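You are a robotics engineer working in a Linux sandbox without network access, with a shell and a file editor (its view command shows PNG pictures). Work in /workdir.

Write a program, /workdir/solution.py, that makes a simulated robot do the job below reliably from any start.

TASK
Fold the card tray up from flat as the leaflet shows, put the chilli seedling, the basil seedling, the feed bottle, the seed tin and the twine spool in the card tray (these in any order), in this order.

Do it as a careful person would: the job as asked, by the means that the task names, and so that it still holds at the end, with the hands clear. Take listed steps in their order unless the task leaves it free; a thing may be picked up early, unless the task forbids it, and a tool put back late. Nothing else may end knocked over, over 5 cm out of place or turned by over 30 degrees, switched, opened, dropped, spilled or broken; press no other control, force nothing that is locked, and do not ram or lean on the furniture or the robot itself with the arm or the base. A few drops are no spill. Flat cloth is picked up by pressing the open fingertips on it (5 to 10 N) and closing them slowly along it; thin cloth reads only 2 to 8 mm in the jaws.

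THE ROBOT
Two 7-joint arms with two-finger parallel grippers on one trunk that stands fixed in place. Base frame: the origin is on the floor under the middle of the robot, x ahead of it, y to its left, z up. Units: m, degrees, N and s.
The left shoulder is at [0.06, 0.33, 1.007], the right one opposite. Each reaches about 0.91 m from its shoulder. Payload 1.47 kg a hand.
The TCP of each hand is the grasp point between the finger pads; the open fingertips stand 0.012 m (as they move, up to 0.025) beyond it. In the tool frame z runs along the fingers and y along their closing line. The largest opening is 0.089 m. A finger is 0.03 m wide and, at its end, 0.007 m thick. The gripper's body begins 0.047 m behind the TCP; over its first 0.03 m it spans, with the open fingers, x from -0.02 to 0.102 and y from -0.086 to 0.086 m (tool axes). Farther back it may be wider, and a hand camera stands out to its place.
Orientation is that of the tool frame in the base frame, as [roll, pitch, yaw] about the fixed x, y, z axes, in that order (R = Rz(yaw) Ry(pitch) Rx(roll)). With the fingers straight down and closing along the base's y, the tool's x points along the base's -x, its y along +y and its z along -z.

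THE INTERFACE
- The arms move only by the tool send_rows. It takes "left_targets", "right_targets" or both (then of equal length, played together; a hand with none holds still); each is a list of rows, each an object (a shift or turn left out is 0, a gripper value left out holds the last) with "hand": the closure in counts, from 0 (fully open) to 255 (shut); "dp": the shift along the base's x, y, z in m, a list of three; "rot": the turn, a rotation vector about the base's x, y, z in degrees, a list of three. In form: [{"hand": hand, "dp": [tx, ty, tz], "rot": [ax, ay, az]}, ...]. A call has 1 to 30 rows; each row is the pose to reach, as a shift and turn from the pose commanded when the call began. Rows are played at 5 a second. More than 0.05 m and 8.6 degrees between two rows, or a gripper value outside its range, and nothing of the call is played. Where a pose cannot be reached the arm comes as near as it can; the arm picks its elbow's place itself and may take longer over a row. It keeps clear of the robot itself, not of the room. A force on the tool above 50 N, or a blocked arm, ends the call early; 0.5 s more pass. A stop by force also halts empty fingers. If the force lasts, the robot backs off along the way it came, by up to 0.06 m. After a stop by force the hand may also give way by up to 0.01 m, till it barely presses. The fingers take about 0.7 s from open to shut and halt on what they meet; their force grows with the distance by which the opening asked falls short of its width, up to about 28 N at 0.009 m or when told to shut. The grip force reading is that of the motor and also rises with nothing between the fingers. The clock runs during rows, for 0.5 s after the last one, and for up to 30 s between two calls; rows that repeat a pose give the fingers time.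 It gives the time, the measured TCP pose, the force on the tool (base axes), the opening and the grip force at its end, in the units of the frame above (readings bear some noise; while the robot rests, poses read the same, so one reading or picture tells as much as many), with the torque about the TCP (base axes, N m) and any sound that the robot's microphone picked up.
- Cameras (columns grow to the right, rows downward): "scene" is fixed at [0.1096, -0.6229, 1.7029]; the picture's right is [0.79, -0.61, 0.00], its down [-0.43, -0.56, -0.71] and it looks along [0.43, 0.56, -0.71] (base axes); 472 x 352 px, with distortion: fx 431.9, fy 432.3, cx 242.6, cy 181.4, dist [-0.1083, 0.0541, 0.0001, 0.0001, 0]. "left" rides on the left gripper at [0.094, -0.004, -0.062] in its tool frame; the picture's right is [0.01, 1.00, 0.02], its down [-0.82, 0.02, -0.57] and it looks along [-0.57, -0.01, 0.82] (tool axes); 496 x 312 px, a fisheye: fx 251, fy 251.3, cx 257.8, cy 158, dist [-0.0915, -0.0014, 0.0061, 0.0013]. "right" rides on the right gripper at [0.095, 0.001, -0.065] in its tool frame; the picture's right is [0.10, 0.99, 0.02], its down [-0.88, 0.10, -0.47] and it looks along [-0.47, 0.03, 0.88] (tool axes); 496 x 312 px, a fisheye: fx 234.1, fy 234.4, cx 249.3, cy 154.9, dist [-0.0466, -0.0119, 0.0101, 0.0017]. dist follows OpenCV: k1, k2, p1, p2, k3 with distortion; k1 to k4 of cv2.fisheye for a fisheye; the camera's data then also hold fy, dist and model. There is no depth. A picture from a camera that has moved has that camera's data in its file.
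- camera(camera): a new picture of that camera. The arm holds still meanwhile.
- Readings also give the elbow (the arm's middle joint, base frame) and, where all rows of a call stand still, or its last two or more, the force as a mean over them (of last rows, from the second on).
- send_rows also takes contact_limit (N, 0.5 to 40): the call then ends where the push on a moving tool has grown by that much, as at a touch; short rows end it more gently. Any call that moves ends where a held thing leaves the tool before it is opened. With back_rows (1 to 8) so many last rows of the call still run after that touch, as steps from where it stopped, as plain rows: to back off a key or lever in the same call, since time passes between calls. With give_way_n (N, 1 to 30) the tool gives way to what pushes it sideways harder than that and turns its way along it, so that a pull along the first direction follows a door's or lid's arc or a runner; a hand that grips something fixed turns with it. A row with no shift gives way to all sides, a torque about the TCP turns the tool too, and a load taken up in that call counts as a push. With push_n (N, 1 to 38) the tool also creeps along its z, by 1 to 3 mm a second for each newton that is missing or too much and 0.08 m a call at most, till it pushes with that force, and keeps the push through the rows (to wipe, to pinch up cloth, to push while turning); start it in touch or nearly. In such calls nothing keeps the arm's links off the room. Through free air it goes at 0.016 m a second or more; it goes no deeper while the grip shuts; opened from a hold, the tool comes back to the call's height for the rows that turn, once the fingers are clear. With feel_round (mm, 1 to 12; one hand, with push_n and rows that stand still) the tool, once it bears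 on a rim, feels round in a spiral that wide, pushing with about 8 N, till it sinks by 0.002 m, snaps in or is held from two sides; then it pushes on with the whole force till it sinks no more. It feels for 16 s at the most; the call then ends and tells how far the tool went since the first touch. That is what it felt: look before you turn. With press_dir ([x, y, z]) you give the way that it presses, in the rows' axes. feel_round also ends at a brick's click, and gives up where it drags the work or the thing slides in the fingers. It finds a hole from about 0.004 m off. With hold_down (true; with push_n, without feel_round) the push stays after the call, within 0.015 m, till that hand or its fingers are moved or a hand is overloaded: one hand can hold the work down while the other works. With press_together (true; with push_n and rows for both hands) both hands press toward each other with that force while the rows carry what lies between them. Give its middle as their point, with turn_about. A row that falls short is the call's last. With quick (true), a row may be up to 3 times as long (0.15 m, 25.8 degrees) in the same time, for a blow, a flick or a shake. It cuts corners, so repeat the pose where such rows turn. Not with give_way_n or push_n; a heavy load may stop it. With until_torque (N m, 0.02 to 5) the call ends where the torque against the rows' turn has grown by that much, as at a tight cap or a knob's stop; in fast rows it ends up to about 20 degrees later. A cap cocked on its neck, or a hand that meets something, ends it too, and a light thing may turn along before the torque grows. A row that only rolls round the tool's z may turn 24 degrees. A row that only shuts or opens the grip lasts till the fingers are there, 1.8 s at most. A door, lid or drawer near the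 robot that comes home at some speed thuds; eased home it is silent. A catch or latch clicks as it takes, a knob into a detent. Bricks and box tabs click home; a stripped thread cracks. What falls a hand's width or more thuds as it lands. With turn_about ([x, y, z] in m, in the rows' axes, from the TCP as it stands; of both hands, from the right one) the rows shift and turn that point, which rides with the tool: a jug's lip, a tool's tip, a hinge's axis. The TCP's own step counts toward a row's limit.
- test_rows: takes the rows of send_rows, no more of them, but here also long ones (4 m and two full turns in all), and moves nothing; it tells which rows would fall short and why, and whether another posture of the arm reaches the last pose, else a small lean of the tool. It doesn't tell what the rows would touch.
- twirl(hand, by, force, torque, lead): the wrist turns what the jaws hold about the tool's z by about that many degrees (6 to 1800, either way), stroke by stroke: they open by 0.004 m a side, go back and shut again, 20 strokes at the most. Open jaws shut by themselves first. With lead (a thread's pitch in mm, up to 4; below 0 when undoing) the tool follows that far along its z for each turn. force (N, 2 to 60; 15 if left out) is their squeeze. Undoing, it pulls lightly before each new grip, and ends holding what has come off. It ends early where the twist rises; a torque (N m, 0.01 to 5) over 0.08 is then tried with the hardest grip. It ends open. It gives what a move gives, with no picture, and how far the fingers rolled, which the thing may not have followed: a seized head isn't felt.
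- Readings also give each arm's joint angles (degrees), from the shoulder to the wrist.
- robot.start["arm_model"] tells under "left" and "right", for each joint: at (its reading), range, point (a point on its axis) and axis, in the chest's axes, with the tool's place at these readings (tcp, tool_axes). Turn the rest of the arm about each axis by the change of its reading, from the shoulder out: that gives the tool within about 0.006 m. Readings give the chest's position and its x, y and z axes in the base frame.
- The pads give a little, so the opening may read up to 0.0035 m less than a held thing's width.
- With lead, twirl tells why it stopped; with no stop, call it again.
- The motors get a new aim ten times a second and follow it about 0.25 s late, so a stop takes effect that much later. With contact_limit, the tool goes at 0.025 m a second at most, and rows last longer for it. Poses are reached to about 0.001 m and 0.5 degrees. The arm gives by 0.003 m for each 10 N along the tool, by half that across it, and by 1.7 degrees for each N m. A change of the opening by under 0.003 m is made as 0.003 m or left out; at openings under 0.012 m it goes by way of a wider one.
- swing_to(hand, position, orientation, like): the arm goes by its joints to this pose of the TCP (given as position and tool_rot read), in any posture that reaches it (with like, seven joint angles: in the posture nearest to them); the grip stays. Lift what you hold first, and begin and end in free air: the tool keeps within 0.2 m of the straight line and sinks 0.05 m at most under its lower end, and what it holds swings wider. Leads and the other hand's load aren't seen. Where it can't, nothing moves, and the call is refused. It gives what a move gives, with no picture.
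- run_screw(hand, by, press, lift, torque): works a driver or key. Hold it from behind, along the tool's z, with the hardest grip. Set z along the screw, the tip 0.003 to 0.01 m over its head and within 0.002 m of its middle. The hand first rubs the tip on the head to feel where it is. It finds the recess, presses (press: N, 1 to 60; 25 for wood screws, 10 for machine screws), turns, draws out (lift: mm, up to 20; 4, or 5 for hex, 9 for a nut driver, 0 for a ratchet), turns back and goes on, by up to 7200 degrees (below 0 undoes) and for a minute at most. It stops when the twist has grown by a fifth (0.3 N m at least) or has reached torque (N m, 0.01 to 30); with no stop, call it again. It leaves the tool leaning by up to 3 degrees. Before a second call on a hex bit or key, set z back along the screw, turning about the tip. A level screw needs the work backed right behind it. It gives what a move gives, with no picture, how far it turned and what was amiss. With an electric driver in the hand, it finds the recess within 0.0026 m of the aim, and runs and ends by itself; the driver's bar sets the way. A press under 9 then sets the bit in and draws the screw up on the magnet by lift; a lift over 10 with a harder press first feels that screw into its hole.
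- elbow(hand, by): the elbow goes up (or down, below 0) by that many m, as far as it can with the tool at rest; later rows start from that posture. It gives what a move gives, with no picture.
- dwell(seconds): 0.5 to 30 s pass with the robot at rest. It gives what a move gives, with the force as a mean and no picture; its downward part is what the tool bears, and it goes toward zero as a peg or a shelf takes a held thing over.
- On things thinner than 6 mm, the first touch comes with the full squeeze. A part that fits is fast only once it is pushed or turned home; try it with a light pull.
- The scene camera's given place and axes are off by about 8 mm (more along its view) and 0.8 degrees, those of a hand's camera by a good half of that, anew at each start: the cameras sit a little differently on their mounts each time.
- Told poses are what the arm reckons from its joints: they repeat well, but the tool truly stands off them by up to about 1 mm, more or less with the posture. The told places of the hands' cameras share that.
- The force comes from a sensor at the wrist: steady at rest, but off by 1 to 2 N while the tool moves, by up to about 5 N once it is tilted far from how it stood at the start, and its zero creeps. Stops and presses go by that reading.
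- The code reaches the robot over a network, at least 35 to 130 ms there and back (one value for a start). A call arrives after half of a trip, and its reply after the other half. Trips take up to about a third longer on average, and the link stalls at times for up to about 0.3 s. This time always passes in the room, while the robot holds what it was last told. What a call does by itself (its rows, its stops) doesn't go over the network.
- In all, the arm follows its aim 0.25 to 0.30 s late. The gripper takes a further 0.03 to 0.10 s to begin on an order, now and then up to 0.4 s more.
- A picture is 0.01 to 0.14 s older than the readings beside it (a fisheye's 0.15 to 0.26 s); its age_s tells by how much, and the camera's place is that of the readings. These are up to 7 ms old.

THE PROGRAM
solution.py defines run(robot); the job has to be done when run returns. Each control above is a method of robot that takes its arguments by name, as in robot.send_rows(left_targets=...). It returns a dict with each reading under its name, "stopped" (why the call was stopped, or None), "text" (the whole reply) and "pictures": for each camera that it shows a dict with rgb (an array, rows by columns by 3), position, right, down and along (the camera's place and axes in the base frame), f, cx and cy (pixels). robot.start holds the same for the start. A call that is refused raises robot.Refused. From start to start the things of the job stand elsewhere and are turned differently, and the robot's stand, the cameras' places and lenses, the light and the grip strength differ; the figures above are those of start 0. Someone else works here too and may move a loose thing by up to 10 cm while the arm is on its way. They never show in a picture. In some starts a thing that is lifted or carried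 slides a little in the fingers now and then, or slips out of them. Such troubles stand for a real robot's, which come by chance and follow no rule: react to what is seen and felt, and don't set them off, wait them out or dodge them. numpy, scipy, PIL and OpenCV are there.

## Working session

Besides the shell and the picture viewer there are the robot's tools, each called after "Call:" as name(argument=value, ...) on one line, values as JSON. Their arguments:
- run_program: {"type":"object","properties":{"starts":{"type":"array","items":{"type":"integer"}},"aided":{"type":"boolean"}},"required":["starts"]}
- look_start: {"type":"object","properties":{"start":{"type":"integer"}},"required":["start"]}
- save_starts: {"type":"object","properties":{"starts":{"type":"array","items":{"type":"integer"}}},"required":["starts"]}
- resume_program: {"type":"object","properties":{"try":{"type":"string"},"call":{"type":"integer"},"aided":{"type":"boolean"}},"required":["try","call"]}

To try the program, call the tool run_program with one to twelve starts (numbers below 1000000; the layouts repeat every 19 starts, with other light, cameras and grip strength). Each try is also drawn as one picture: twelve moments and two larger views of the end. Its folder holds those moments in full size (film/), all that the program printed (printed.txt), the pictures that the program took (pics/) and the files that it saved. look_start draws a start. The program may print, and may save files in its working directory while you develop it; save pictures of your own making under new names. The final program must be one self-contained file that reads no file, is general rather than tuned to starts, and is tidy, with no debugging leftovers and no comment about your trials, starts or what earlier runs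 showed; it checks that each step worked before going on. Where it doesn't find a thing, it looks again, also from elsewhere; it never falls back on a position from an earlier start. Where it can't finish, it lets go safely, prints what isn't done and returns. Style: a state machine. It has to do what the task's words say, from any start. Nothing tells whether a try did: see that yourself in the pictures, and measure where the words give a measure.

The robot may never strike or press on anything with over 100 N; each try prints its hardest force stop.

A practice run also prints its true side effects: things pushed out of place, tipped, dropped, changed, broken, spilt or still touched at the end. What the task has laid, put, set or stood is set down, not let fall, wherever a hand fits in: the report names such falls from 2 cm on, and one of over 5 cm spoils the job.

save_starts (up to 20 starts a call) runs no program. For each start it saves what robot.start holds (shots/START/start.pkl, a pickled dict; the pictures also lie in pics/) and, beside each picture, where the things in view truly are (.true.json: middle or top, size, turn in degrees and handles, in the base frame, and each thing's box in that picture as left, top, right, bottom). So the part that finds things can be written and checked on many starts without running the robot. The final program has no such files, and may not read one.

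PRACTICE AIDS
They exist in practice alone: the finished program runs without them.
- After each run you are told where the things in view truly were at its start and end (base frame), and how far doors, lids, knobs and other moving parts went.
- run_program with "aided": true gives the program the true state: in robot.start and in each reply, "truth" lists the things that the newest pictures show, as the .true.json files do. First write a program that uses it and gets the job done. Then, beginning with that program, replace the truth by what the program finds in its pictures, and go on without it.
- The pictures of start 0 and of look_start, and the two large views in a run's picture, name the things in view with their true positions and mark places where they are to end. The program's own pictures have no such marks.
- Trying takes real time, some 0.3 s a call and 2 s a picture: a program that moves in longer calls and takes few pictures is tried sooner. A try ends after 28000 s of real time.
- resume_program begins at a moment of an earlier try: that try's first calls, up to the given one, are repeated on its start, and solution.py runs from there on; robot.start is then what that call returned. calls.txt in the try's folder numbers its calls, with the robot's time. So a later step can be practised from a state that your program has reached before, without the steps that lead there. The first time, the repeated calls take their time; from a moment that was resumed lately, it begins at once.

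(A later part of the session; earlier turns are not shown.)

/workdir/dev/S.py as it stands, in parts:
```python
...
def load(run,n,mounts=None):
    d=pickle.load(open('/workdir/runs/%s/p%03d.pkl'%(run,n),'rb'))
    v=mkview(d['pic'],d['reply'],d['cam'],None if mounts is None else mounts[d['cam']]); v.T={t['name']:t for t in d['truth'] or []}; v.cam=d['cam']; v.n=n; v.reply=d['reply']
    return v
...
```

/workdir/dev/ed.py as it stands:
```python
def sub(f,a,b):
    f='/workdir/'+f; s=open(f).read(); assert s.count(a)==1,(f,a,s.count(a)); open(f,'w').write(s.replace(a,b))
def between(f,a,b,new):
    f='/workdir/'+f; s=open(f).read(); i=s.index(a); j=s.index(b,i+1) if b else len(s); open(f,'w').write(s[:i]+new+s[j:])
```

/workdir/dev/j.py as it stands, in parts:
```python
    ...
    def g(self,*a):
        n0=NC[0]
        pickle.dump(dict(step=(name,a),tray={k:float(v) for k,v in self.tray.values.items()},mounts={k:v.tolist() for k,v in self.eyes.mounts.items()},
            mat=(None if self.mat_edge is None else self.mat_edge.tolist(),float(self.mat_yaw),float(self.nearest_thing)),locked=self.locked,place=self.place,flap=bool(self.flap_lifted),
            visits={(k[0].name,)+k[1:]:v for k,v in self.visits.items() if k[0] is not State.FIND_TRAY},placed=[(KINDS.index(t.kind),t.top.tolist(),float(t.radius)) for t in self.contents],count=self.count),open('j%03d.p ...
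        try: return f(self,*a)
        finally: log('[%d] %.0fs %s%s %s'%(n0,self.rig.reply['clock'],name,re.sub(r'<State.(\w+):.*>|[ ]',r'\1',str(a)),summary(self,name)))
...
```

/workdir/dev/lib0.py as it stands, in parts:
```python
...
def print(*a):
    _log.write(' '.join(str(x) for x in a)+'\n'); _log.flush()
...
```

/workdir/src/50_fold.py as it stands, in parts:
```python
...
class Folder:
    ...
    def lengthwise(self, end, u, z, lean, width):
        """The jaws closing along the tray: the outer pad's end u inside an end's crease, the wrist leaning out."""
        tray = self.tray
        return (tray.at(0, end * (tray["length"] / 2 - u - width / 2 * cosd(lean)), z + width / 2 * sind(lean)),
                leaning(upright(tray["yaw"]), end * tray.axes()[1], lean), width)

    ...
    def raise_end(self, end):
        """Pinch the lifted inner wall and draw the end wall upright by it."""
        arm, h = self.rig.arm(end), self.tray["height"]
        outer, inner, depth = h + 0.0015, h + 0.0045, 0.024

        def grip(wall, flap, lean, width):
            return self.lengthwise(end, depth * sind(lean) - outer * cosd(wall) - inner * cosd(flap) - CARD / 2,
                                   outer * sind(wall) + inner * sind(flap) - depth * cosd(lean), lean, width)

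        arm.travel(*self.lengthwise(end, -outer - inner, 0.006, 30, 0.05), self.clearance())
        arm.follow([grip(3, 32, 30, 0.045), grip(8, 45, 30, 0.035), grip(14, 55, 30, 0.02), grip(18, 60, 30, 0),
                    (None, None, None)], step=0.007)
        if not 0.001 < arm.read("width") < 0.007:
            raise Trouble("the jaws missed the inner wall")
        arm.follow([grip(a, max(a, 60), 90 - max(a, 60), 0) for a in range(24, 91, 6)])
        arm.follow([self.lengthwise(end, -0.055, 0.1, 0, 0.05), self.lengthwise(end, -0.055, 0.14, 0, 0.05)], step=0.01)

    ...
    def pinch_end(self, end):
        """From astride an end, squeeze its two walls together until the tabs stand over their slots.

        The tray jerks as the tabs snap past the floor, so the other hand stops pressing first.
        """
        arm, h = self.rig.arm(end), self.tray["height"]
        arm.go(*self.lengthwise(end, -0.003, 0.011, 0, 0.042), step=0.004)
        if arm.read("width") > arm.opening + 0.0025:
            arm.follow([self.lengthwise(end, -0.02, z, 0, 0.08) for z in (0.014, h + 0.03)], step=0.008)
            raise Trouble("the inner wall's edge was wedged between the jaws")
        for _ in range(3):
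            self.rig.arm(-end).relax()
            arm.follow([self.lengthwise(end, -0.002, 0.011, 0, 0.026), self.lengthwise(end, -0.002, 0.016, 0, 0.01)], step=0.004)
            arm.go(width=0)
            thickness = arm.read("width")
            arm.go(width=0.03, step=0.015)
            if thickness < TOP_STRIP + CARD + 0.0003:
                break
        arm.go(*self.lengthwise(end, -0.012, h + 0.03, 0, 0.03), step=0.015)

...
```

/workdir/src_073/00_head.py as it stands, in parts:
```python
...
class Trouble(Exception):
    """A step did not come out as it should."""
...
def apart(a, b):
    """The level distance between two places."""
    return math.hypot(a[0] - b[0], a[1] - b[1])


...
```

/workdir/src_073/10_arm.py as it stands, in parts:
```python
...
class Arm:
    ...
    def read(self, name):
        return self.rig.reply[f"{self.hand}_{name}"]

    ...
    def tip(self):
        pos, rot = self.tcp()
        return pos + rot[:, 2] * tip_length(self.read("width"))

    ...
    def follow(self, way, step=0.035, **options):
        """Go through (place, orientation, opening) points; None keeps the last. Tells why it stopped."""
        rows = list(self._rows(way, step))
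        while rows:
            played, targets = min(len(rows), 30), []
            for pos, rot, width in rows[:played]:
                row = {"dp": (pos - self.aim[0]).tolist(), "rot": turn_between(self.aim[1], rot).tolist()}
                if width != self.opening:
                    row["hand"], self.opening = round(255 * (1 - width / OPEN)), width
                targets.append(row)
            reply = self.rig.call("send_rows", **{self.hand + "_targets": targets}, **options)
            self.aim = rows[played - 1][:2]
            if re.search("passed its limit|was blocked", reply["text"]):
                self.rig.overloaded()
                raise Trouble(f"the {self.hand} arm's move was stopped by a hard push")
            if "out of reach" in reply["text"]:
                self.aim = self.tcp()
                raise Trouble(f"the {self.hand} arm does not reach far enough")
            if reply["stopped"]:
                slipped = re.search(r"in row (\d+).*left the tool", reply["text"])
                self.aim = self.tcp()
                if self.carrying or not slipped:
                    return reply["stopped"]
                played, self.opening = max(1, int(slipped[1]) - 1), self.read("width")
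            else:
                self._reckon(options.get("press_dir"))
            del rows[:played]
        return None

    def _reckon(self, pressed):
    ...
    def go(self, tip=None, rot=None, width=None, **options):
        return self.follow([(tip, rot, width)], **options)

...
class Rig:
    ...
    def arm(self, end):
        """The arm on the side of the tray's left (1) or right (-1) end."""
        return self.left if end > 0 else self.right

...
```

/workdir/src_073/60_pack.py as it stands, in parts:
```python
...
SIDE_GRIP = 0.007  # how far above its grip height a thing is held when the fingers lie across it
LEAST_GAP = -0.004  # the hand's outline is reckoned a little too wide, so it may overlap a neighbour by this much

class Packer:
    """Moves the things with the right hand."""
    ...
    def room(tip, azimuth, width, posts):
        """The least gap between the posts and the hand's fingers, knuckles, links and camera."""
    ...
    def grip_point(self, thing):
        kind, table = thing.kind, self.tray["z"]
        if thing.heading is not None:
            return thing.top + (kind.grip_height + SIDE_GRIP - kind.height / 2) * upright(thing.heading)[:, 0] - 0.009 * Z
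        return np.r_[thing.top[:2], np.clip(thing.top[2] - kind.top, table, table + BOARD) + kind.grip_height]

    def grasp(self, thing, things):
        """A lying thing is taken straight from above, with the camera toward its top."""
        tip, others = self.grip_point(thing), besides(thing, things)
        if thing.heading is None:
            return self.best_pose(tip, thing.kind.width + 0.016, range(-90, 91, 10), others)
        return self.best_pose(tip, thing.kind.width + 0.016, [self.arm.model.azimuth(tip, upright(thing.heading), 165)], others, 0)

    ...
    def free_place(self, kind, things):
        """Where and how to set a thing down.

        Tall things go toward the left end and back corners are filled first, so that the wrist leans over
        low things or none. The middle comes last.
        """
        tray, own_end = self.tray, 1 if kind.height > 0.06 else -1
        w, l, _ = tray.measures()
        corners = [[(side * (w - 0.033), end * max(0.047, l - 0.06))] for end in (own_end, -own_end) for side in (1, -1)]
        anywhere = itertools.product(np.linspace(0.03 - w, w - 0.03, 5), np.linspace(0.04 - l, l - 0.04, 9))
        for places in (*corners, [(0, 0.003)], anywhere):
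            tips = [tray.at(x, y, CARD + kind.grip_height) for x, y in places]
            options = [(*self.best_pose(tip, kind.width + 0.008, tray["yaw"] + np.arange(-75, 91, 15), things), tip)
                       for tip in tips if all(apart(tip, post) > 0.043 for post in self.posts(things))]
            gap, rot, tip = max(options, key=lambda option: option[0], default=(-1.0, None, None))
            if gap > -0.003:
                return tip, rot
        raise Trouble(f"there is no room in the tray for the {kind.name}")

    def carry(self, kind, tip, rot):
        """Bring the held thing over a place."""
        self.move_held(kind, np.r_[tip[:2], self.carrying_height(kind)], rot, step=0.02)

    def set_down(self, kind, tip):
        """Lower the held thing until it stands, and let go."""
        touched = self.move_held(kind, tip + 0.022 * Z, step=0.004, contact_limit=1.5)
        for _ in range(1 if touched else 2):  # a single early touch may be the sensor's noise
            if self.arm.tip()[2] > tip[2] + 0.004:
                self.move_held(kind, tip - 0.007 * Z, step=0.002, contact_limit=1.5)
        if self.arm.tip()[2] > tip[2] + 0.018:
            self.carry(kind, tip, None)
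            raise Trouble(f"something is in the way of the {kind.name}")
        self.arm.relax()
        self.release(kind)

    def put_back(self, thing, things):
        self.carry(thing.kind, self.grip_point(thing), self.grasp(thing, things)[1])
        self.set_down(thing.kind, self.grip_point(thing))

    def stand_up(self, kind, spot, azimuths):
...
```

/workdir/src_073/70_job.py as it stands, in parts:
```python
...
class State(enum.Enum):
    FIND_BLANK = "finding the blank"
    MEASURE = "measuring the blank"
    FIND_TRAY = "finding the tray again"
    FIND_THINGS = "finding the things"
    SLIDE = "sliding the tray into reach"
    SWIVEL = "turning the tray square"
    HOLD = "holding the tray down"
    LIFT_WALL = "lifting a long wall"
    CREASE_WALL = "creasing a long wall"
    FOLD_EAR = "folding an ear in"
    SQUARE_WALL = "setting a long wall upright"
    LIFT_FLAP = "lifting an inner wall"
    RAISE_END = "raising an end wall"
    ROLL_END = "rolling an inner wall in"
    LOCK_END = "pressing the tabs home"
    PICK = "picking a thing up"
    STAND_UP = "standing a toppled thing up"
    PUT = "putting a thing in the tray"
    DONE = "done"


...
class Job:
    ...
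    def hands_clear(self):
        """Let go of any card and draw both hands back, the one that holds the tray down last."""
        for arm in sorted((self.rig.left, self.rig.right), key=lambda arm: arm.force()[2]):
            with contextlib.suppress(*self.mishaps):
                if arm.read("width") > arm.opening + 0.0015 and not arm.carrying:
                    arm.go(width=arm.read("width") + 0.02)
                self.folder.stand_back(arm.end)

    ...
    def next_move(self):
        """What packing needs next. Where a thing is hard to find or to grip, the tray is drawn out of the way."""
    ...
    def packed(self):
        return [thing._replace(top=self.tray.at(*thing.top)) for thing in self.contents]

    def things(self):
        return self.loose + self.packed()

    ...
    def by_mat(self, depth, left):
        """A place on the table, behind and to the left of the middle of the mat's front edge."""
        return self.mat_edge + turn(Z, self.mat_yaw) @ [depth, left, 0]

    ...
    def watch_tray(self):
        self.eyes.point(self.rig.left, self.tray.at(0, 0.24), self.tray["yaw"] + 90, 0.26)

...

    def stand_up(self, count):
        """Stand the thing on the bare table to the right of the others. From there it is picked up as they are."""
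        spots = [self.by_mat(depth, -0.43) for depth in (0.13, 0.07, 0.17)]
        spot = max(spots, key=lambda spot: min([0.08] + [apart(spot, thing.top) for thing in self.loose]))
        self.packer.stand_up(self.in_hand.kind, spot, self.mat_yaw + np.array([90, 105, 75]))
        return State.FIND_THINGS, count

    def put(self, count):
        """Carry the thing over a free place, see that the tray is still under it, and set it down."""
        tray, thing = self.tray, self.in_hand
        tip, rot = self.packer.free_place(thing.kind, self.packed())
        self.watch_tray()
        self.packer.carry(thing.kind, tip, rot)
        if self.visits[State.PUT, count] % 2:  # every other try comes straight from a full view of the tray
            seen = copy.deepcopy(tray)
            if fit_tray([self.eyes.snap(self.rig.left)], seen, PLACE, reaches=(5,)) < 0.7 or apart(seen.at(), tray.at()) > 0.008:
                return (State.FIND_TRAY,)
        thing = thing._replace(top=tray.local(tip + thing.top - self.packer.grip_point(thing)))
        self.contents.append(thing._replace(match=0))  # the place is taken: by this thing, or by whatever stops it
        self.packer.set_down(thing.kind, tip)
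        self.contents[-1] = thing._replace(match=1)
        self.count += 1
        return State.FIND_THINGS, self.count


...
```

```bash
cd /workdir; cat runs/078_start17101/log.txt | cut -c1-200; dev/fl 078_start17101 341 344 's/q\[[^]]*\] //; s/rbe.*rwt=[0-9]*//'
```

```text
[345] 741s find_tray() e-0.8,-0.5,-0.2 fw=90 bw=87 row=90 low=45(51) rwt=88 lwt=63(55) riw=92 liw=30 rfe=95(90) lfe=95(89) rbe=95 lbe=95(89) s0.86
[349] 760s hold(-1,0) e0.3,-0.5,-0.3 low=50 lwt=56 rbe=95(90) s0.86
[357] 773s square_wall(-1,1) e-0.4,-1.5,-0.5 lwt=43(55) liw=45(32) s0.96
[363] 789s square_wall(1,1) e0.0,-1.5,-0.4 s0.95
[369] 817s roll_end(1,) e-0.1,0.6,0.3 low=90 lwt=88(80) liw=92(99) s0.93
  [385] left ['heard: click, click', "stopped in row 9 (left hand): the force on the tool changed by as much as was asked; the commanded pose now lies on the row's line, as far along as the tool got"]
[383] 828s lock_end(1,) e-0.2,0.5,0.1 lwt=88 liw=92 s0.91
The tray is folded.
Not done: seed tin, 0 of 1 seen standing in the tray.
Not done: feed bottle, 0 of 1 seen standing in the tray.
Not done: seedling, 0 of 2 seen standing in the tray.
Not done: twine spool, 0 of 1 seen standing in the tray.
342 left t=721.9 p[0.5847 0.2604 0.8195] F[0.4, 0.5, 0.0] w0.0797 g0.0 | bw=88 fw=88 lbe=89 lfe=89 liw=32 low=51 lwt=55 rfe=90 riw=91 row=89 rwt=88 [0.566, 0.175, 0.74] -101.0 t0 
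343 left t=725.9 p[0.4199 0.4798 0.9379] F[0.2, 0.0, -0.3] w0.0797 g0.1 | bw=88 fw=88 lbe=89 lfe=89 liw=32 low=51 lwt=55 rfe=90 riw=91 row=89 rwt=88 [0.566, 0.175, 0.74] -101.0 t0 
344 right t=726.6 p[0.5577 0.1278 0.7442] F[0.4, 0.3, 0.9] w0.0 g21.9 | bw=88 fw=88 lbe=89 lfe=89 liw=32 low=51 lwt=55 rfe=90 riw=91 row=89 rwt=88 [0.567, 0.175, 0.74] -101.0 t0 
```

```bash
cd /workdir/dev && python3 - <<'E'
from ed import *
sub('src/50_fold.py','''        arm, h = self.rig.arm(end), self.tray["height"]
        arm.go(*self.lengthwise(end, -0.003, 0.011, 0, 0.042), step=0.004)
        if arm.read("width") > arm.opening + 0.0025:
            arm.follow([self.lengthwise(end, -0.02, z, 0, 0.08) for z in (0.014, h + 0.03)], step=0.008)
            raise Trouble("the inner wall's edge was wedged between the jaws")
''','''        arm, h = self.rig.arm(end), self.tray["height"]

        def check_jaws(widest):
            if arm.read("width") > widest:
                arm.follow([self.lengthwise(end, -0.02, z, 0, 0.08) for z in (0.014, h + 0.03)], step=0.008)
                raise Trouble("the inner wall's edge was wedged between the jaws")

        arm.go(*self.lengthwise(end, -0.003, 0.011, 0, 0.042), step=0.004)
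        check_jaws(0.0445)
''')
sub('src/50_fold.py','''self.lengthwise(end, -0.002, 0.016, 0, 0.01)], step=0.004)
''','''self.lengthwise(end, -0.002, 0.016, 0, 0.01)], step=0.004)
            check_jaws(0.032)
''')
E
cd /workdir; cat > dev/sd.py <<'E'
# heights of first touch in set-downs relative to the pick height
import sys,re,glob
for d in sorted(sum([glob.glob('runs/%s_*'%a) for a in sys.argv[1:]],[])):
    L=open(d+'/full.txt').read().split('\n'); rows=[]; out=[]; zp=None
    for l in L:
        m=re.match(r'(\d+) send_rows right t=\S+ p\[(.*?)\] F(\[.*?\]) w(\S+) g(\S+)',l)
        if m: rows.append((int(m[1]),float(m[2].split()[2])))
        m=re.match(r'## \[(\d+)\] \d+s (pick|put)\S* *(\w*)',l)
        if m:
            z=[r[1] for r in rows if r[0]>int(m[1])]
            if not z: continue
            if m[2]=='pick': zp=min(z); nm=m[3]
            elif min(z)-zp<0.07: out.append('%s %.0f'%(nm[:5],(min(z)-zp)*1e3))
    print(d[5:],' '.join(out))
E
python3 dev/sd.py 061 062 072 073
```

```text
061_start247017 seed -5 seedl -5 twine -4 seedl -5
061_start304004 seed 8 twine -4 seedl -3 seedl -6 feed -5
061_start380000 twine -5 seedl -6 seed -5 seedl -5 feed -5
061_start399001 seed -5 twine -6 seedl -6 seedl -6 feed -5
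061_start418002 twine -5 seedl -6 seed -5 seedl -5 feed -4
061_start437005 seed -5 twine 39 twine -5 seedl -6 seedl -6 feed -6
061_start456006 seed -5 twine -4 seedl -5 seedl -4
061_start475007 seed -5 twine -5 seedl -5 seedl -5 feed -5
061_start494010 seed -4 twine -5 seedl -5 seedl -5 feed -4
061_start513011 twine -5 seedl -6 seed -5 seedl -6 feed -6
062_start532017 seed -4 twine -4 seedl -5 seedl -5 feed -5
062_start551006 seed -5 twine -4 seedl -5 seedl -5 feed -5
062_start570012 seed -5 seedl -6 twine -6 seedl -6
062_start589013 twine -5 seedl -7 seed -5 seedl -5 feed -6
062_start608014 seed -5 twine -1 seedl -6 seedl -6 feed -5
062_start627015 seed -5 twine -6 seedl -5 seedl -5 feed -5
062_start646016 seed -5 twine -5 seedl -3 seedl -5 feed -5
062_start665018 seed -6 twine -6 seedl -6 seedl -6 feed -6
062_start684003 twine 3 seedl -4 seed -5 seedl -5
062_start703008 seed -5 twine -6 seedl -5 seedl -4 feed -6
062_start722009 twine -6 seedl -3 seed 3 seedl -6 feed -5
062_start741002 seed -6 twine -5 seedl -6 seedl -5 feed -5
072_start760000 seedl -5 seedl -5 seed -5 twine -4 feed -5
072_start779001 seedl -5 seedl -6 seed -5 twine -5 feed -6
072_start798002 seedl -5 seedl -5 seed -5 twine -5 feed -4
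072_start817003 seedl -6 seedl -4 seed -5 twine -5 feed -5
072_start836004 seedl -6 seedl -5 seed -5 twine -5 feed -5
072_start855005 seedl -6 seedl -5 seed -5 twine -5 feed -5
072_start874006 seedl -5 seedl -4 seed -5 twine -4 feed -4
072_start893007 seedl -5 seedl -6 seed -5 twine -6 feed -5
072_start912008 seedl -6 seedl -6 seed -5 twine -5 feed -5
072_start931009 seedl -6 seedl -6 seed -6 twine -5 feed -4
072_start950010 seedl -5 seedl -5 seed -4 twine -5 feed -2
072_start969011 seedl -6 seedl -6 seed 50 seed -5 twine -5 feed 0
073_start11417 seedl -4 seedl -5 seed -5 twine -5 feed -5
073_start13318 seedl -6 seedl -5 seed -5 twine -6 feed -5
073_start15200 seedl -4 seedl -4 seed -5 twine -4 feed 3
073_start17101 
073_start19002 seedl -6 seedl -6 seed -5 twine -5 feed -5
073_start1912 seedl -6 seedl -6 seed -6 twine -6 feed -5
073_start20903 seedl -5 seedl -5 seed -4 twine -4 feed -5
073_start22804 seedl -6 seedl -5 seed -6 twine -5 feed 3
073_start3813 seedl -6 seedl 1 seed -5 twine -5 feed 3
073_start5714 seedl -1 seedl -6 seed -5 twine -5 feed 18
073_start7615 seedl -6 seedl -6 seed -5 twine -5 feed -6
073_start9516 seedl -6 seedl -5 seed -5 twine -5 feed -5
```

```bash
cd /workdir/dev && python3 - <<'E'
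from ed import *
sub('src/60_pack.py','''LEAST_GAP = ''','''MOST_SLIDE = 0.03  # a thing may slide this far down in the fingers; whatever it could land on is taller
LEAST_GAP = ''')
sub('src/60_pack.py','''> tip[2] + 0.018:''','''> tip[2] + MOST_SLIDE:''')
sub('src/60_pack.py','''        """Where and how to set a thing down.
''','''        """Where and how to set a thing down, or None if there is no room.
''')
sub('src/60_pack.py','''        raise Trouble(f"there is no room in the tray for the {kind.name}")
''','''        return None
''')
sub('src/60_pack.py','''    def put_back(self, thing, things):
        self.carry(thing.kind, self.grip_point(thing), self.grasp(thing, things)[1])
        self.set_down(thing.kind, self.grip_point(thing))
''','''    def put_back(self, thing, things, place):
        """Set a held thing on the table, the same way up as it was found."""
        thing = thing._replace(top=np.r_[place[:2], thing.top[2]])
        self.carry(thing.kind, self.grip_point(thing), self.grasp(thing, things)[1])
        self.set_down(thing.kind, self.grip_point(thing))
''')
E
cd /workdir; grep -n "BOARD" src/*.py; python3 - <<'E'
import json,glob
for f in sorted(glob.glob('/workdir/shots/*/pics/*scene*.true.json')+glob.glob('/workdir/shots/*/*scene*.true.json'))[:3]:
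    T=json.load(open(f)); print(f); print(T if len(str(T))<200 else [(t['name'],t.get('centre'),t.get('size')) for t in (T if isinstance(T,list) else T['things']) if 'card tray' not in t['name']])
E
```

```text
src/35_things.py:3:BOARD = 0.008
src/35_things.py:56:        heights, radii = np.arange(0.88 * kind.top, 1.1 * kind.top + BOARD, 0.003), kind.radius * np.linspace(0.87, 1.13, 6)
src/60_pack.py:63:        return np.r_[thing.top[:2], np.clip(thing.top[2] - kind.top, table, table + BOARD) + kind.grip_height]
/workdir/shots/0/pics/000_scene.true.json
[('chilli seedling', [0.533, -0.104, 0.788], [0.038, 0.039, 0.079]), ('basil seedling', [0.546, -0.194, 0.788], [0.038, 0.039, 0.079]), ('feed bottle', [0.67, -0.109, 0.787], [0.033, 0.033, 0.077]), ('seed tin', [0.594, -0.126, 0.768], [0.038, 0.038, 0.04]), ('twine spool', [0.62, -0.201, 0.774], [0.039, 0.039, 0.052]), ('seed cloth', [0.708, -0.396, 0.765], None)]
/workdir/shots/1/pics/000_scene.true.json
[('chilli seedling', [0.469, -0.092, 0.785], [0.036, 0.037, 0.076]), ('basil seedling', [0.483, -0.175, 0.785], [0.036, 0.037, 0.076]), ('feed bottle', [0.627, -0.139, 0.787], [0.036, 0.036, 0.079]), ('seed tin', [0.551, -0.114, 0.767], [0.038, 0.038, 0.04]), ('twine spool', [0.555, -0.198, 0.772], [0.038, 0.038, 0.049]), ('parts board', [0.527, -0.145, 0.743], [0.144, 0.229, 0.008])]
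/workdir/shots/10/pics/000_scene.true.json
[('chilli seedling', [0.342, -0.158, 0.783], [0.034, 0.035, 0.071]), ('basil seedling', [0.407, -0.219, 0.783], [0.034, 0.035, 0.071]), ('feed bottle', [0.479, -0.102, 0.785], [0.034, 0.034, 0.075]), ('seed tin', [0.433, -0.132, 0.769], [0.041, 0.041, 0.043]), ('twine spool', [0.489, -0.196, 0.773], [0.035, 0.035, 0.05]), ('parts board', [0.425, -0.165, 0.744], [0.145, 0.21, 0.008])]
```

```bash
cd /workdir/dev && python3 - <<'E'
from ed import *
sub('src/70_job.py','''    PUT = "putting a thing in the tray"
''','''    PUT = "putting a thing in the tray"
    PUT_BACK = "putting a thing back"
''')
sub('src/70_job.py','''            with contextlib.suppress(*self.mishaps):
                self.packer.put_back(self.in_hand, self.things())
        self.hands_clear()
''','''            self.put_back(self.count)
        self.hands_clear()
''')
sub('src/70_job.py','''    def stand_up(self, count):
        """Stand the thing on the bare table to the right of the others. From there it is picked up as they are."""
        spots = [self.by_mat(depth, -0.43) for depth in (0.13, 0.07, 0.17)]
        spot = max(spots, key=lambda spot: min([0.08] + [apart(spot, thing.top) for thing in self.loose]))
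        self.packer.stand_up(self.in_hand.kind, spot, self.mat_yaw + np.array([90, 105, 75]))
        return State.FIND_THINGS, count
''','''    def spare_spot(self):
        """A place on the bare table, to the right of the things."""
        spots = [self.by_mat(depth, -0.43) for depth in (0.13, 0.07, 0.17)]
        return max(spots, key=lambda spot: min([0.08] + [apart(spot, thing.top) for thing in self.loose]))

    def stand_up(self, count):
        """Stand the thing beside the others. From there it is picked up as they are."""
        self.packer.stand_up(self.in_hand.kind, self.spare_spot(), self.mat_yaw + np.array([90, 105, 75]))
        return State.FIND_THINGS, count

    def put_back(self, count):
        """Set the held thing down where it came from, or else beside the others. That frees the hand to look again."""
        for place in (self.in_hand.top, self.spare_spot()):
            with contextlib.suppress(*self.mishaps):
                self.packer.put_back(self.in_hand, self.things(), place)
            if not self.rig.right.carrying:
                return State.FIND_THINGS, count
        return self.next_move()
''')
sub('src/70_job.py','''        tip, rot = self.packer.free_place(thing.kind, self.packed())
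        self.watch_tray()
''','''        place = self.packer.free_place(thing.kind, self.packed())
        if place is None:
            return State.PUT_BACK, count
        tip, rot = place
        self.watch_tray()
''')
E
cd /workdir; dev/sv 073_start5714 619; cat > dev/x9.py <<'E'
_sd=Packer.set_down; _n=[0]
def _set_down(self,kind,tip):
    _n[0]+=1
    if _n[0] in (1,2):
        raise Trouble('pretend in the way')
    return _sd(self,kind,tip)
Packer.set_down=_set_down
E
dev/mk dev/saved.py dev/x9.py dev/j.py
```

```text
('find_things', (4,))
```

Call:
resume_program(try="073_start5714", call=619)

```text
start 5714: the program ran to its end; ended at 1393 s after 148 calls; force stops 0; side effects: none; picture: runs/079_start5714/film.png
truly, at the start (base frame, m): card tray middle [0.404, 0.235, 0.74], turned -103.0 degrees; chilli seedling middle [0.385, -0.088, 0.787], turned -43.0 degrees; card tray inside top [0.408, 0.234, 0.742], turned -103.0 degrees; basil seedling middle [0.441, -0.162, 0.787], turned -120.0 degrees; feed bottle middle [0.536, -0.095, 0.786], turned 169.0 degrees; seed tin middle [0.472, -0.077, 0.767], turned -9.0 degrees; twine spool middle [0.522, -0.168, 0.77], turned -56.0 degrees; card tray back wall middle [0.493, 0.215, 0.74], turned to 0.0 degrees (shut 90.0, open 0.0); card tray left back ear middle [0.521, 0.352, 0.74], turned to 0.0 degrees (shut 90.0, open 0.0); card tray left outer wall middle [0.435, 0.373, 0.74], turned to 0.0 degrees (shut 90.0, open 0.0); card tray left wall top middle [0.441, 0.402, 0.74], turned to 0.0 degrees (shut 90.0, open 0.0); card tray front wall middle [0.316, 0.255, 0.74], turned to 0.0 degrees (shut 90.0, open 0.0); parts board middle [0.467, -0.125, 0.743], turned -91.0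 degrees; card tray right back ear middle [0.461, 0.08, 0.74], turned to 0.0 degrees (shut 90.0, open 0.0); card tray left inner wall middle [0.448, 0.431, 0.74], turned to 0.0 degrees (shut 90.0, open 0.0); card tray right outer wall middle [0.374, 0.097, 0.74], turned to 0.0 degrees (shut 90.0, open 0.0)
truly, at the end (base frame, m): card tray middle [0.434, 0.118, 0.74], turned -93.0 degrees; chilli seedling middle [0.465, 0.171, 0.782], turned -37.0 degrees; card tray inside top [0.438, 0.118, 0.742], turned -93.0 degrees; basil seedling middle [0.405, 0.174, 0.782], turned -113.0 degrees; feed bottle middle [0.435, 0.121, 0.781], turned -105.0 degrees; seed tin middle [0.46, 0.063, 0.762], turned -12.0 degrees; twine spool middle [0.4, 0.066, 0.765], turned -89.0 degrees; parts board middle [0.467, -0.125, 0.743], turned -91.0 degrees; card tray right wall top middle [0.428, 0.007, 0.794], turned to 88.4 degrees (shut 90.0, open 0.0); card tray right outer wall middle [0.428, 0.004, 0.767], turned to 89.5 degrees (shut 90.0, open 0.0); card tray right inner wall middle [0.428, 0.011, 0.768], turned to 90.8 degrees (shut 90.0, open 0.0); card tray left wall top middle [0.439, 0.229, 0.794], turned to 86.6 degrees (shut 90.0, open 0.0); card tray left outer wall middle [0.44, 0.233, 0.767], turned to 89.5 degrees (shut 90.0, open 0.0); seed cloth middle [0.636, -0.338, 0.763], its own corners [[0.537, -0.318, 0.753], [0.611, -0.347, 0.74], [0.728, -0.356, 0.74], [0.629, -0.298, 0.777]], 14% lying open; card tray left inner wall middle [0.439, 0.226, 0.768], turned to 92.6 degrees (shut 90.0, open 0.0); card tray back wall middle [0.498, 0.115, 0.767], turned to 89.4 degrees (shut 90.0, open 0.0)
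truly, parts that move: card tray back wall turns from 90 (shut) to 0 (open) degrees: 0 at the start, 0 to 159 on the way, 89.4 at the end; card tray left back ear turns from 90 (shut) to 0 (open) degrees: 0 at the start, -72.6 to 172 on the way, 89.6 at the end; card tray left outer wall turns from 90 (shut) to 0 (open) degrees: 0 at the start, 0 to 89.9 on the way, 89.5 at the end; card tray left wall top turns from 90 (shut) to 0 (open) degrees: 0 at the start, -0.1 to 98.5 on the way, 86.6 at the end; card tray front wall turns from 90 (shut) to 0 (open) degrees: 0 at the start, 0 to 159.6 on the way, 89.4 at the end; card tray right back ear turns from 90 (shut) to 0 (open) degrees: 0 at the start, -72.6 to 170.5 on the way, 89.6 at the end; card tray left inner wall turns from 90 (shut) to 0 (open) degrees: 0 at the start, -5.1 to 109.9 on the way, 92.6 at the end; card tray right outer wall turns from 90 (shut) to 0 (open) degrees: 0 at the start, 0 to 90.5 on the way, 89.5 at the end
```

```bash
cd /workdir; cat runs/079_start5714/log.txt | cut -c1-200
```

```text
[619] 1176s find_things(4,) tle0.70 ing1.00 ing1.00 tin1.00 ool1.00
[638] 1220s pick(4,) feed bottle w0.0319 8.8N
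[670] 1226s put(4,) 
While putting a thing in the tray: pretend in the way
[677] 1244s find_tray() fw=90 bw=90 row=90 low=90 rwt=88 lwt=88 riw=92 liw=92 rfe=95 lfe=95 rbe=95 lbe=95 s0.92
[681] 1244s put(4,) 
[681] 1265s put_back(4,)  s0.92
[693] 1299s find_things(4,) tle0.51 ing1.00 ing1.00 tin1.00 ool1.00
[712] 1346s pick(4,) feed bottle w0.0319 6.9N
[745] 1367s put(4,) 
[756] 1384s find_things(5,) ing1.00 ing1.00 tin1.00 ool1.00 tle1.00
The tray is folded.
Done: seed tin, 1 of 1 seen standing in the tray.
Done: feed bottle, 1 of 1 seen standing in the tray.
Done: seedling, 2 of 2 seen standing in the tray.
Done: twine spool, 1 of 1 seen standing in the tray.
```

```bash
cd /workdir; rm -rf src_080; cp -r src src_080; dev/mk dev/j.py; python3 -c "print([1900*(13+i)+5+i for i in range(12)])"
```

```text
[24705, 26606, 28507, 30408, 32309, 34210, 36111, 38012, 39913, 41814, 43715, 45616]
```

Call:
run_program(starts=[24705,26606,28507,30408,32309,34210,36111,38012,39913,41814,43715,45616])

```text
start 24705: the program ran to its end; ended at 1222 s after 656 calls; force stops 0; side effects: none; picture: runs/080_start24705/film.png
truly, at the start (base frame, m): card tray middle [0.66, 0.167, 0.737], turned -101.0 degrees; chilli seedling middle [0.426, -0.117, 0.784], turned 152.0 degrees; card tray inside top [0.664, 0.166, 0.739], turned -101.0 degrees; basil seedling middle [0.448, -0.182, 0.784], turned -86.0 degrees; feed bottle middle [0.591, -0.119, 0.784], turned 26.0 degrees; seed tin middle [0.519, -0.107, 0.764], turned 78.0 degrees; twine spool middle [0.553, -0.185, 0.769], turned -135.0 degrees; parts board middle [0.501, -0.144, 0.74], turned -94.0 degrees; card tray front wall middle [0.567, 0.184, 0.737], turned to 0.0 degrees (shut 90.0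, open 0.0); card tray right front ear middle [0.543, 0.045, 0.737], turned to 0.0 degrees (shut 90.0, open 0.0); card tray left front ear middle [0.595, 0.323, 0.737], turned to 0.0 degrees (shut 90.0, open 0.0); card tray right inner wall middle [0.623, -0.032, 0.737], turned to 0.0 degrees (shut 90.0, open 0.0); seed cloth middle [0.641, -0.407, 0.76], its own corners [[0.55, -0.364, 0.75], [0.615, -0.409, 0.737], [0.726, -0.447, 0.737], [0.644, -0.366, 0.774]], 14% lying open; card tray right outer wall middle [0.634, 0.027, 0.737], turned to 0.0 degrees (shut 90.0, open 0.0); card tray right wall top middle [0.629, -0.003, 0.737], turned to 0.0 degrees (shut 90.0, open 0.0); card tray left outer wall middle [0.686, 0.306, 0.737], turned to 0.0 degrees (shut 90.0, open 0.0)
truly, at the end (base frame, m): card tray middle [0.486, 0.107, 0.737], turned -101.0 degrees; chilli seedling middle [0.529, 0.155, 0.779], turned 175.0 degrees; card tray inside top [0.49, 0.107, 0.739], turned -101.0 degrees; basil seedling middle [0.462, 0.168, 0.779], turned -96.0 degrees; feed bottle middle [0.487, 0.11, 0.779], turned 105.0 degrees; seed tin middle [0.51, 0.048, 0.759], turned 67.0 degrees; twine spool middle [0.441, 0.061, 0.764], turned -146.0 degrees; parts board middle [0.501, -0.144, 0.74], turned -94.0 degrees; card tray right wall top middle [0.465, -0.003, 0.791], turned to 88.7 degrees (shut 90.0, open 0.0); card tray right outer wall middle [0.465, -0.006, 0.764], turned to 89.5 degrees (shut 90.0, open 0.0); card tray right inner wall middle [0.466, 0.001, 0.765], turned to 90.6 degrees (shut 90.0, open 0.0); card tray left wall top middle [0.506, 0.217, 0.791], turned to 87.9 degrees (shut 90.0, open 0.0); card tray left outer wall middle [0.507, 0.22, 0.764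], turned to 89.5 degrees (shut 90.0, open 0.0); card tray left inner wall middle [0.506, 0.213, 0.765], turned to 91.3 degrees (shut 90.0, open 0.0); seed cloth middle [0.641, -0.407, 0.76], its own corners [[0.55, -0.364, 0.75], [0.615, -0.409, 0.737], [0.726, -0.447, 0.737], [0.644, -0.366, 0.774]], 14% lying open; card tray front wall middle [0.419, 0.12, 0.764], turned to 89.4 degrees (shut 90.0, open 0.0)
truly, parts that move: card tray front wall turns from 90 (shut) to 0 (open) degrees: 0 at the start, 0 to 159.3 on the way, 89.4 at the end; card tray right front ear turns from 90 (shut) to 0 (open) degrees: 0 at the start, -73.2 to 171.6 on the way, 89.6 at the end; card tray left front ear turns from 90 (shut) to 0 (open) degrees: 0 at the start, -73.2 to 172 on the way, 89.6 at the end; card tray right inner wall turns from 90 (shut) to 0 (open) degrees: 0 at the start, -4.8 to 109.4 on the way, 90.6 at the end; card tray right outer wall turns from 90 (shut) to 0 (open) degrees: 0 at the start, 0 to 90.5 on the way, 89.5 at the end; card tray right wall top turns from 90 (shut) to 0 (open) degrees: 0 at the start, 0 to 99.1 on the way, 88.7 at the end; card tray left outer wall turns from 90 (shut) to 0 (open) degrees: 0 at the start, 0 to 90.5 on the way, 89.5 at the end; card tray left wall top turns from 90 (shut) to 0 (open) degrees: 0 at the start, 0 to 99.3 on the way, 87.9 at the end

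start 26606: the program ran to its end; ended at 1302 s after 695 calls; force stops 0; side effects: none; picture: runs/080_start26606/film.png
truly, at the start (base frame, m): card tray middle [0.51, 0.192, 0.739], turned -52.0 degrees; chilli seedling middle [0.461, -0.132, 0.783], turned -114.0 degrees; card tray inside top [0.513, 0.194, 0.741], turned -52.0 degrees; basil seedling middle [0.499, -0.217, 0.783], turned -3.0 degrees; feed bottle middle [0.634, -0.126, 0.786], turned 82.0 degrees; seed tin middle [0.552, -0.135, 0.766], turned -23.0 degrees; twine spool middle [0.603, -0.198, 0.769], turned -117.0 degrees; parts board middle [0.543, -0.175, 0.742], turned -86.0 degrees; card tray front wall middle [0.434, 0.133, 0.739], turned to 0.0 degrees (shut 90.0, open 0.0); card tray left front ear middle [0.347, 0.247, 0.739], turned to 0.0 degrees (shut 90.0, open 0.0); card tray left outer wall middle [0.421, 0.306, 0.739], turned to 0.0 degrees (shut 90.0, open 0.0); card tray left wall top middle [0.401, 0.331, 0.739], turned to 0.0 degrees (shut 90.0, open 0.0); card tray left inner wall middle [0.383, 0.355, 0.739], turned to 0.0 degrees (shut 90.0, open 0.0); card tray back wall middle [0.586, 0.251, 0.739], turned to 0.0 degrees (shut 90.0, open 0.0); card tray right front ear middle [0.524, 0.02, 0.739], turned to 0.0 degrees (shut 90.0, open 0.0); card tray left back ear middle [0.496, 0.364, 0.739], turned to 0.0 degrees (shut 90.0, open 0.0)
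truly, at the end (base frame, m): card tray middle [0.425, 0.059, 0.739], turned -73.0 degrees; chilli seedling middle [0.374, 0.105, 0.779], turned -97.0 degrees; card tray inside top [0.429, 0.06, 0.741], turned -73.0 degrees; basil seedling middle [0.443, 0.125, 0.779], turned 29.0 degrees; feed bottle middle [0.424, 0.061, 0.781], turned -171.0 degrees; seed tin middle [0.475, 0.014, 0.761], turned -22.0 degrees; twine spool middle [0.408, -0.007, 0.765], turned -10.0 degrees; card tray right wall top middle [0.459, -0.05, 0.795], turned to 88.9 degrees (shut 90.0, open 0.0); parts board middle [0.543, -0.175, 0.742], turned -86.0 degrees; card tray right outer wall middle [0.46, -0.053, 0.767], turned to 89.5 degrees (shut 90.0, open 0.0); card tray right inner wall middle [0.458, -0.047, 0.768], turned to 90.3 degrees (shut 90.0, open 0.0); card tray front wall middle [0.36, 0.039, 0.767], turned to 89.4 degrees (shut 90.0, open 0.0); card tray left wall top middle [0.391, 0.168, 0.795], turned to 88.1 degrees (shut 90.0, open 0.0); card tray back wall middle [0.49, 0.079, 0.767], turned to 89.4 degrees (shut 90.0, open 0.0); card tray left outer wall middle [0.39, 0.171, 0.767], turned to 89.5 degrees (shut 90.0, open 0.0); card tray left inner wall middle [0.392, 0.165, 0.768], turned to 91.2 degrees (shut 90.0, open 0.0)
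truly, parts that move: card tray front wall turns from 90 (shut) to 0 (open) degrees: 0 at the start, 0 to 160.9 on the way, 89.4 at the end; card tray left front ear turns from 90 (shut) to 0 (open) degrees: 0 at the start, -78 to 172 on the way, 89.6 at the end; card tray left outer wall turns from 90 (shut) to 0 (open) degrees: 0 at the start, 0 to 90.5 on the way, 89.5 at the end; card tray left wall top turns from 90 (shut) to 0 (open) degrees: 0 at the start, 0 to 99.3 on the way, 88.1 at the end; card tray left inner wall turns from 90 (shut) to 0 (open) degrees: 0 at the start, -2.6 to 107.7 on the way, 91.2 at the end; card tray back wall turns from 90 (shut) to 0 (open) degrees: 0 at the start, 0 to 159.6 on the way, 89.4 at the end; card tray right front ear turns from 90 (shut) to 0 (open) degrees: 0 at the start, -78 to 170 on the way, 89.6 at the end; card tray left back ear turns from 90 (shut) to 0 (open) degrees: 0 at the start, -73.6 to 172 on the way, 89.6 at the end

start 28507: the program ran to its end; ended at 1185 s after 626 calls; force stops 0; side effects: none; picture: runs/080_start28507/film.png
truly, at the start (base frame, m): card tray middle [0.442, 0.23, 0.747], turned -88.0 degrees; chilli seedling middle [0.377, -0.113, 0.79], turned 167.0 degrees; card tray inside top [0.446, 0.23, 0.749], turned -88.0 degrees; basil seedling middle [0.391, -0.175, 0.79], turned 105.0 degrees; feed bottle middle [0.537, -0.118, 0.793], turned -117.0 degrees; seed tin middle [0.449, -0.099, 0.775], turned 19.0 degrees; twine spool middle [0.484, -0.169, 0.777], turned 66.0 degrees; parts board middle [0.448, -0.139, 0.75], turned -94.0 degrees; card tray right inner wall middle [0.448, 0.024, 0.747], turned to 0.0 degrees (shut 90.0, open 0.0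); card tray front wall middle [0.347, 0.227, 0.747], turned to 0.0 degrees (shut 90.0, open 0.0); card tray right wall top middle [0.447, 0.055, 0.747], turned to 0.0 degrees (shut 90.0, open 0.0); card tray left front ear middle [0.344, 0.369, 0.747], turned to 0.0 degrees (shut 90.0, open 0.0); card tray left outer wall middle [0.438, 0.373, 0.747], turned to 0.0 degrees (shut 90.0, open 0.0); card tray back wall middle [0.537, 0.232, 0.747], turned to 0.0 degrees (shut 90.0, open 0.0); card tray left wall top middle [0.437, 0.405, 0.747], turned to 0.0 degrees (shut 90.0, open 0.0); seed cloth middle [0.64, -0.35, 0.77], its own corners [[0.541, -0.329, 0.76], [0.615, -0.358, 0.747], [0.732, -0.369, 0.747], [0.633, -0.309, 0.784]], 14% lying open
truly, at the end (base frame, m): card tray middle [0.428, 0.096, 0.747], turned -88.0 degrees; chilli seedling middle [0.46, 0.154, 0.785], turned -150.0 degrees; card tray inside top [0.432, 0.096, 0.749], turned -88.0 degrees; basil seedling middle [0.393, 0.151, 0.785], turned 105.0 degrees; feed bottle middle [0.428, 0.099, 0.788], turned -25.0 degrees; seed tin middle [0.465, 0.043, 0.77], turned 32.0 degrees; twine spool middle [0.396, 0.04, 0.771], turned 68.0 degrees; parts board middle [0.448, -0.139, 0.75], turned -94.0 degrees; card tray right wall top middle [0.432, -0.017, 0.803], turned to 88.6 degrees (shut 90.0, open 0.0); card tray right outer wall middle [0.432, -0.02, 0.775], turned to 89.5 degrees (shut 90.0, open 0.0); card tray right inner wall middle [0.431, -0.013, 0.776], turned to 90.6 degrees (shut 90.0, open 0.0); card tray left wall top middle [0.424, 0.209, 0.803], turned to 89.4 degrees (shut 90.0, open 0.0); seed cloth middle [0.64, -0.35, 0.77], its own corners [[0.541, -0.329, 0.76], [0.615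, -0.358, 0.747], [0.732, -0.369, 0.747], [0.633, -0.309, 0.784]], 14% lying open; card tray left outer wall middle [0.424, 0.212, 0.775], turned to 89.5 degrees (shut 90.0, open 0.0); card tray left inner wall middle [0.424, 0.205, 0.776], turned to 89.8 degrees (shut 90.0, open 0.0); card tray front wall middle [0.36, 0.094, 0.775], turned to 89.4 degrees (shut 90.0, open 0.0)
truly, parts that move: card tray right inner wall turns from 90 (shut) to 0 (open) degrees: 0 at the start, -4.1 to 109.4 on the way, 90.6 at the end; card tray front wall turns from 90 (shut) to 0 (open) degrees: 0 at the start, 0 to 160.4 on the way, 89.4 at the end; card tray right wall top turns from 90 (shut) to 0 (open) degrees: 0 at the start, 0 to 99 on the way, 88.6 at the end; card tray left front ear turns from 90 (shut) to 0 (open) degrees: 0 at the start, -76.5 to 172 on the way, 89.6 at the end; card tray left outer wall turns from 90 (shut) to 0 (open) degrees: 0 at the start, 0 to 90.1 on the way, 89.5 at the end; card tray back wall turns from 90 (shut) to 0 (open) degrees: 0 at the start, 0 to 159.3 on the way, 89.4 at the end; card tray left wall top turns from 90 (shut) to 0 (open) degrees: 0 at the start, 0 to 98.4 on the way, 89.4 at the end; card tray left back ear turns from 90 (shut) to 0 (open) degrees: 0 at the start, -73 to 172 on the way, 89.6 at the end

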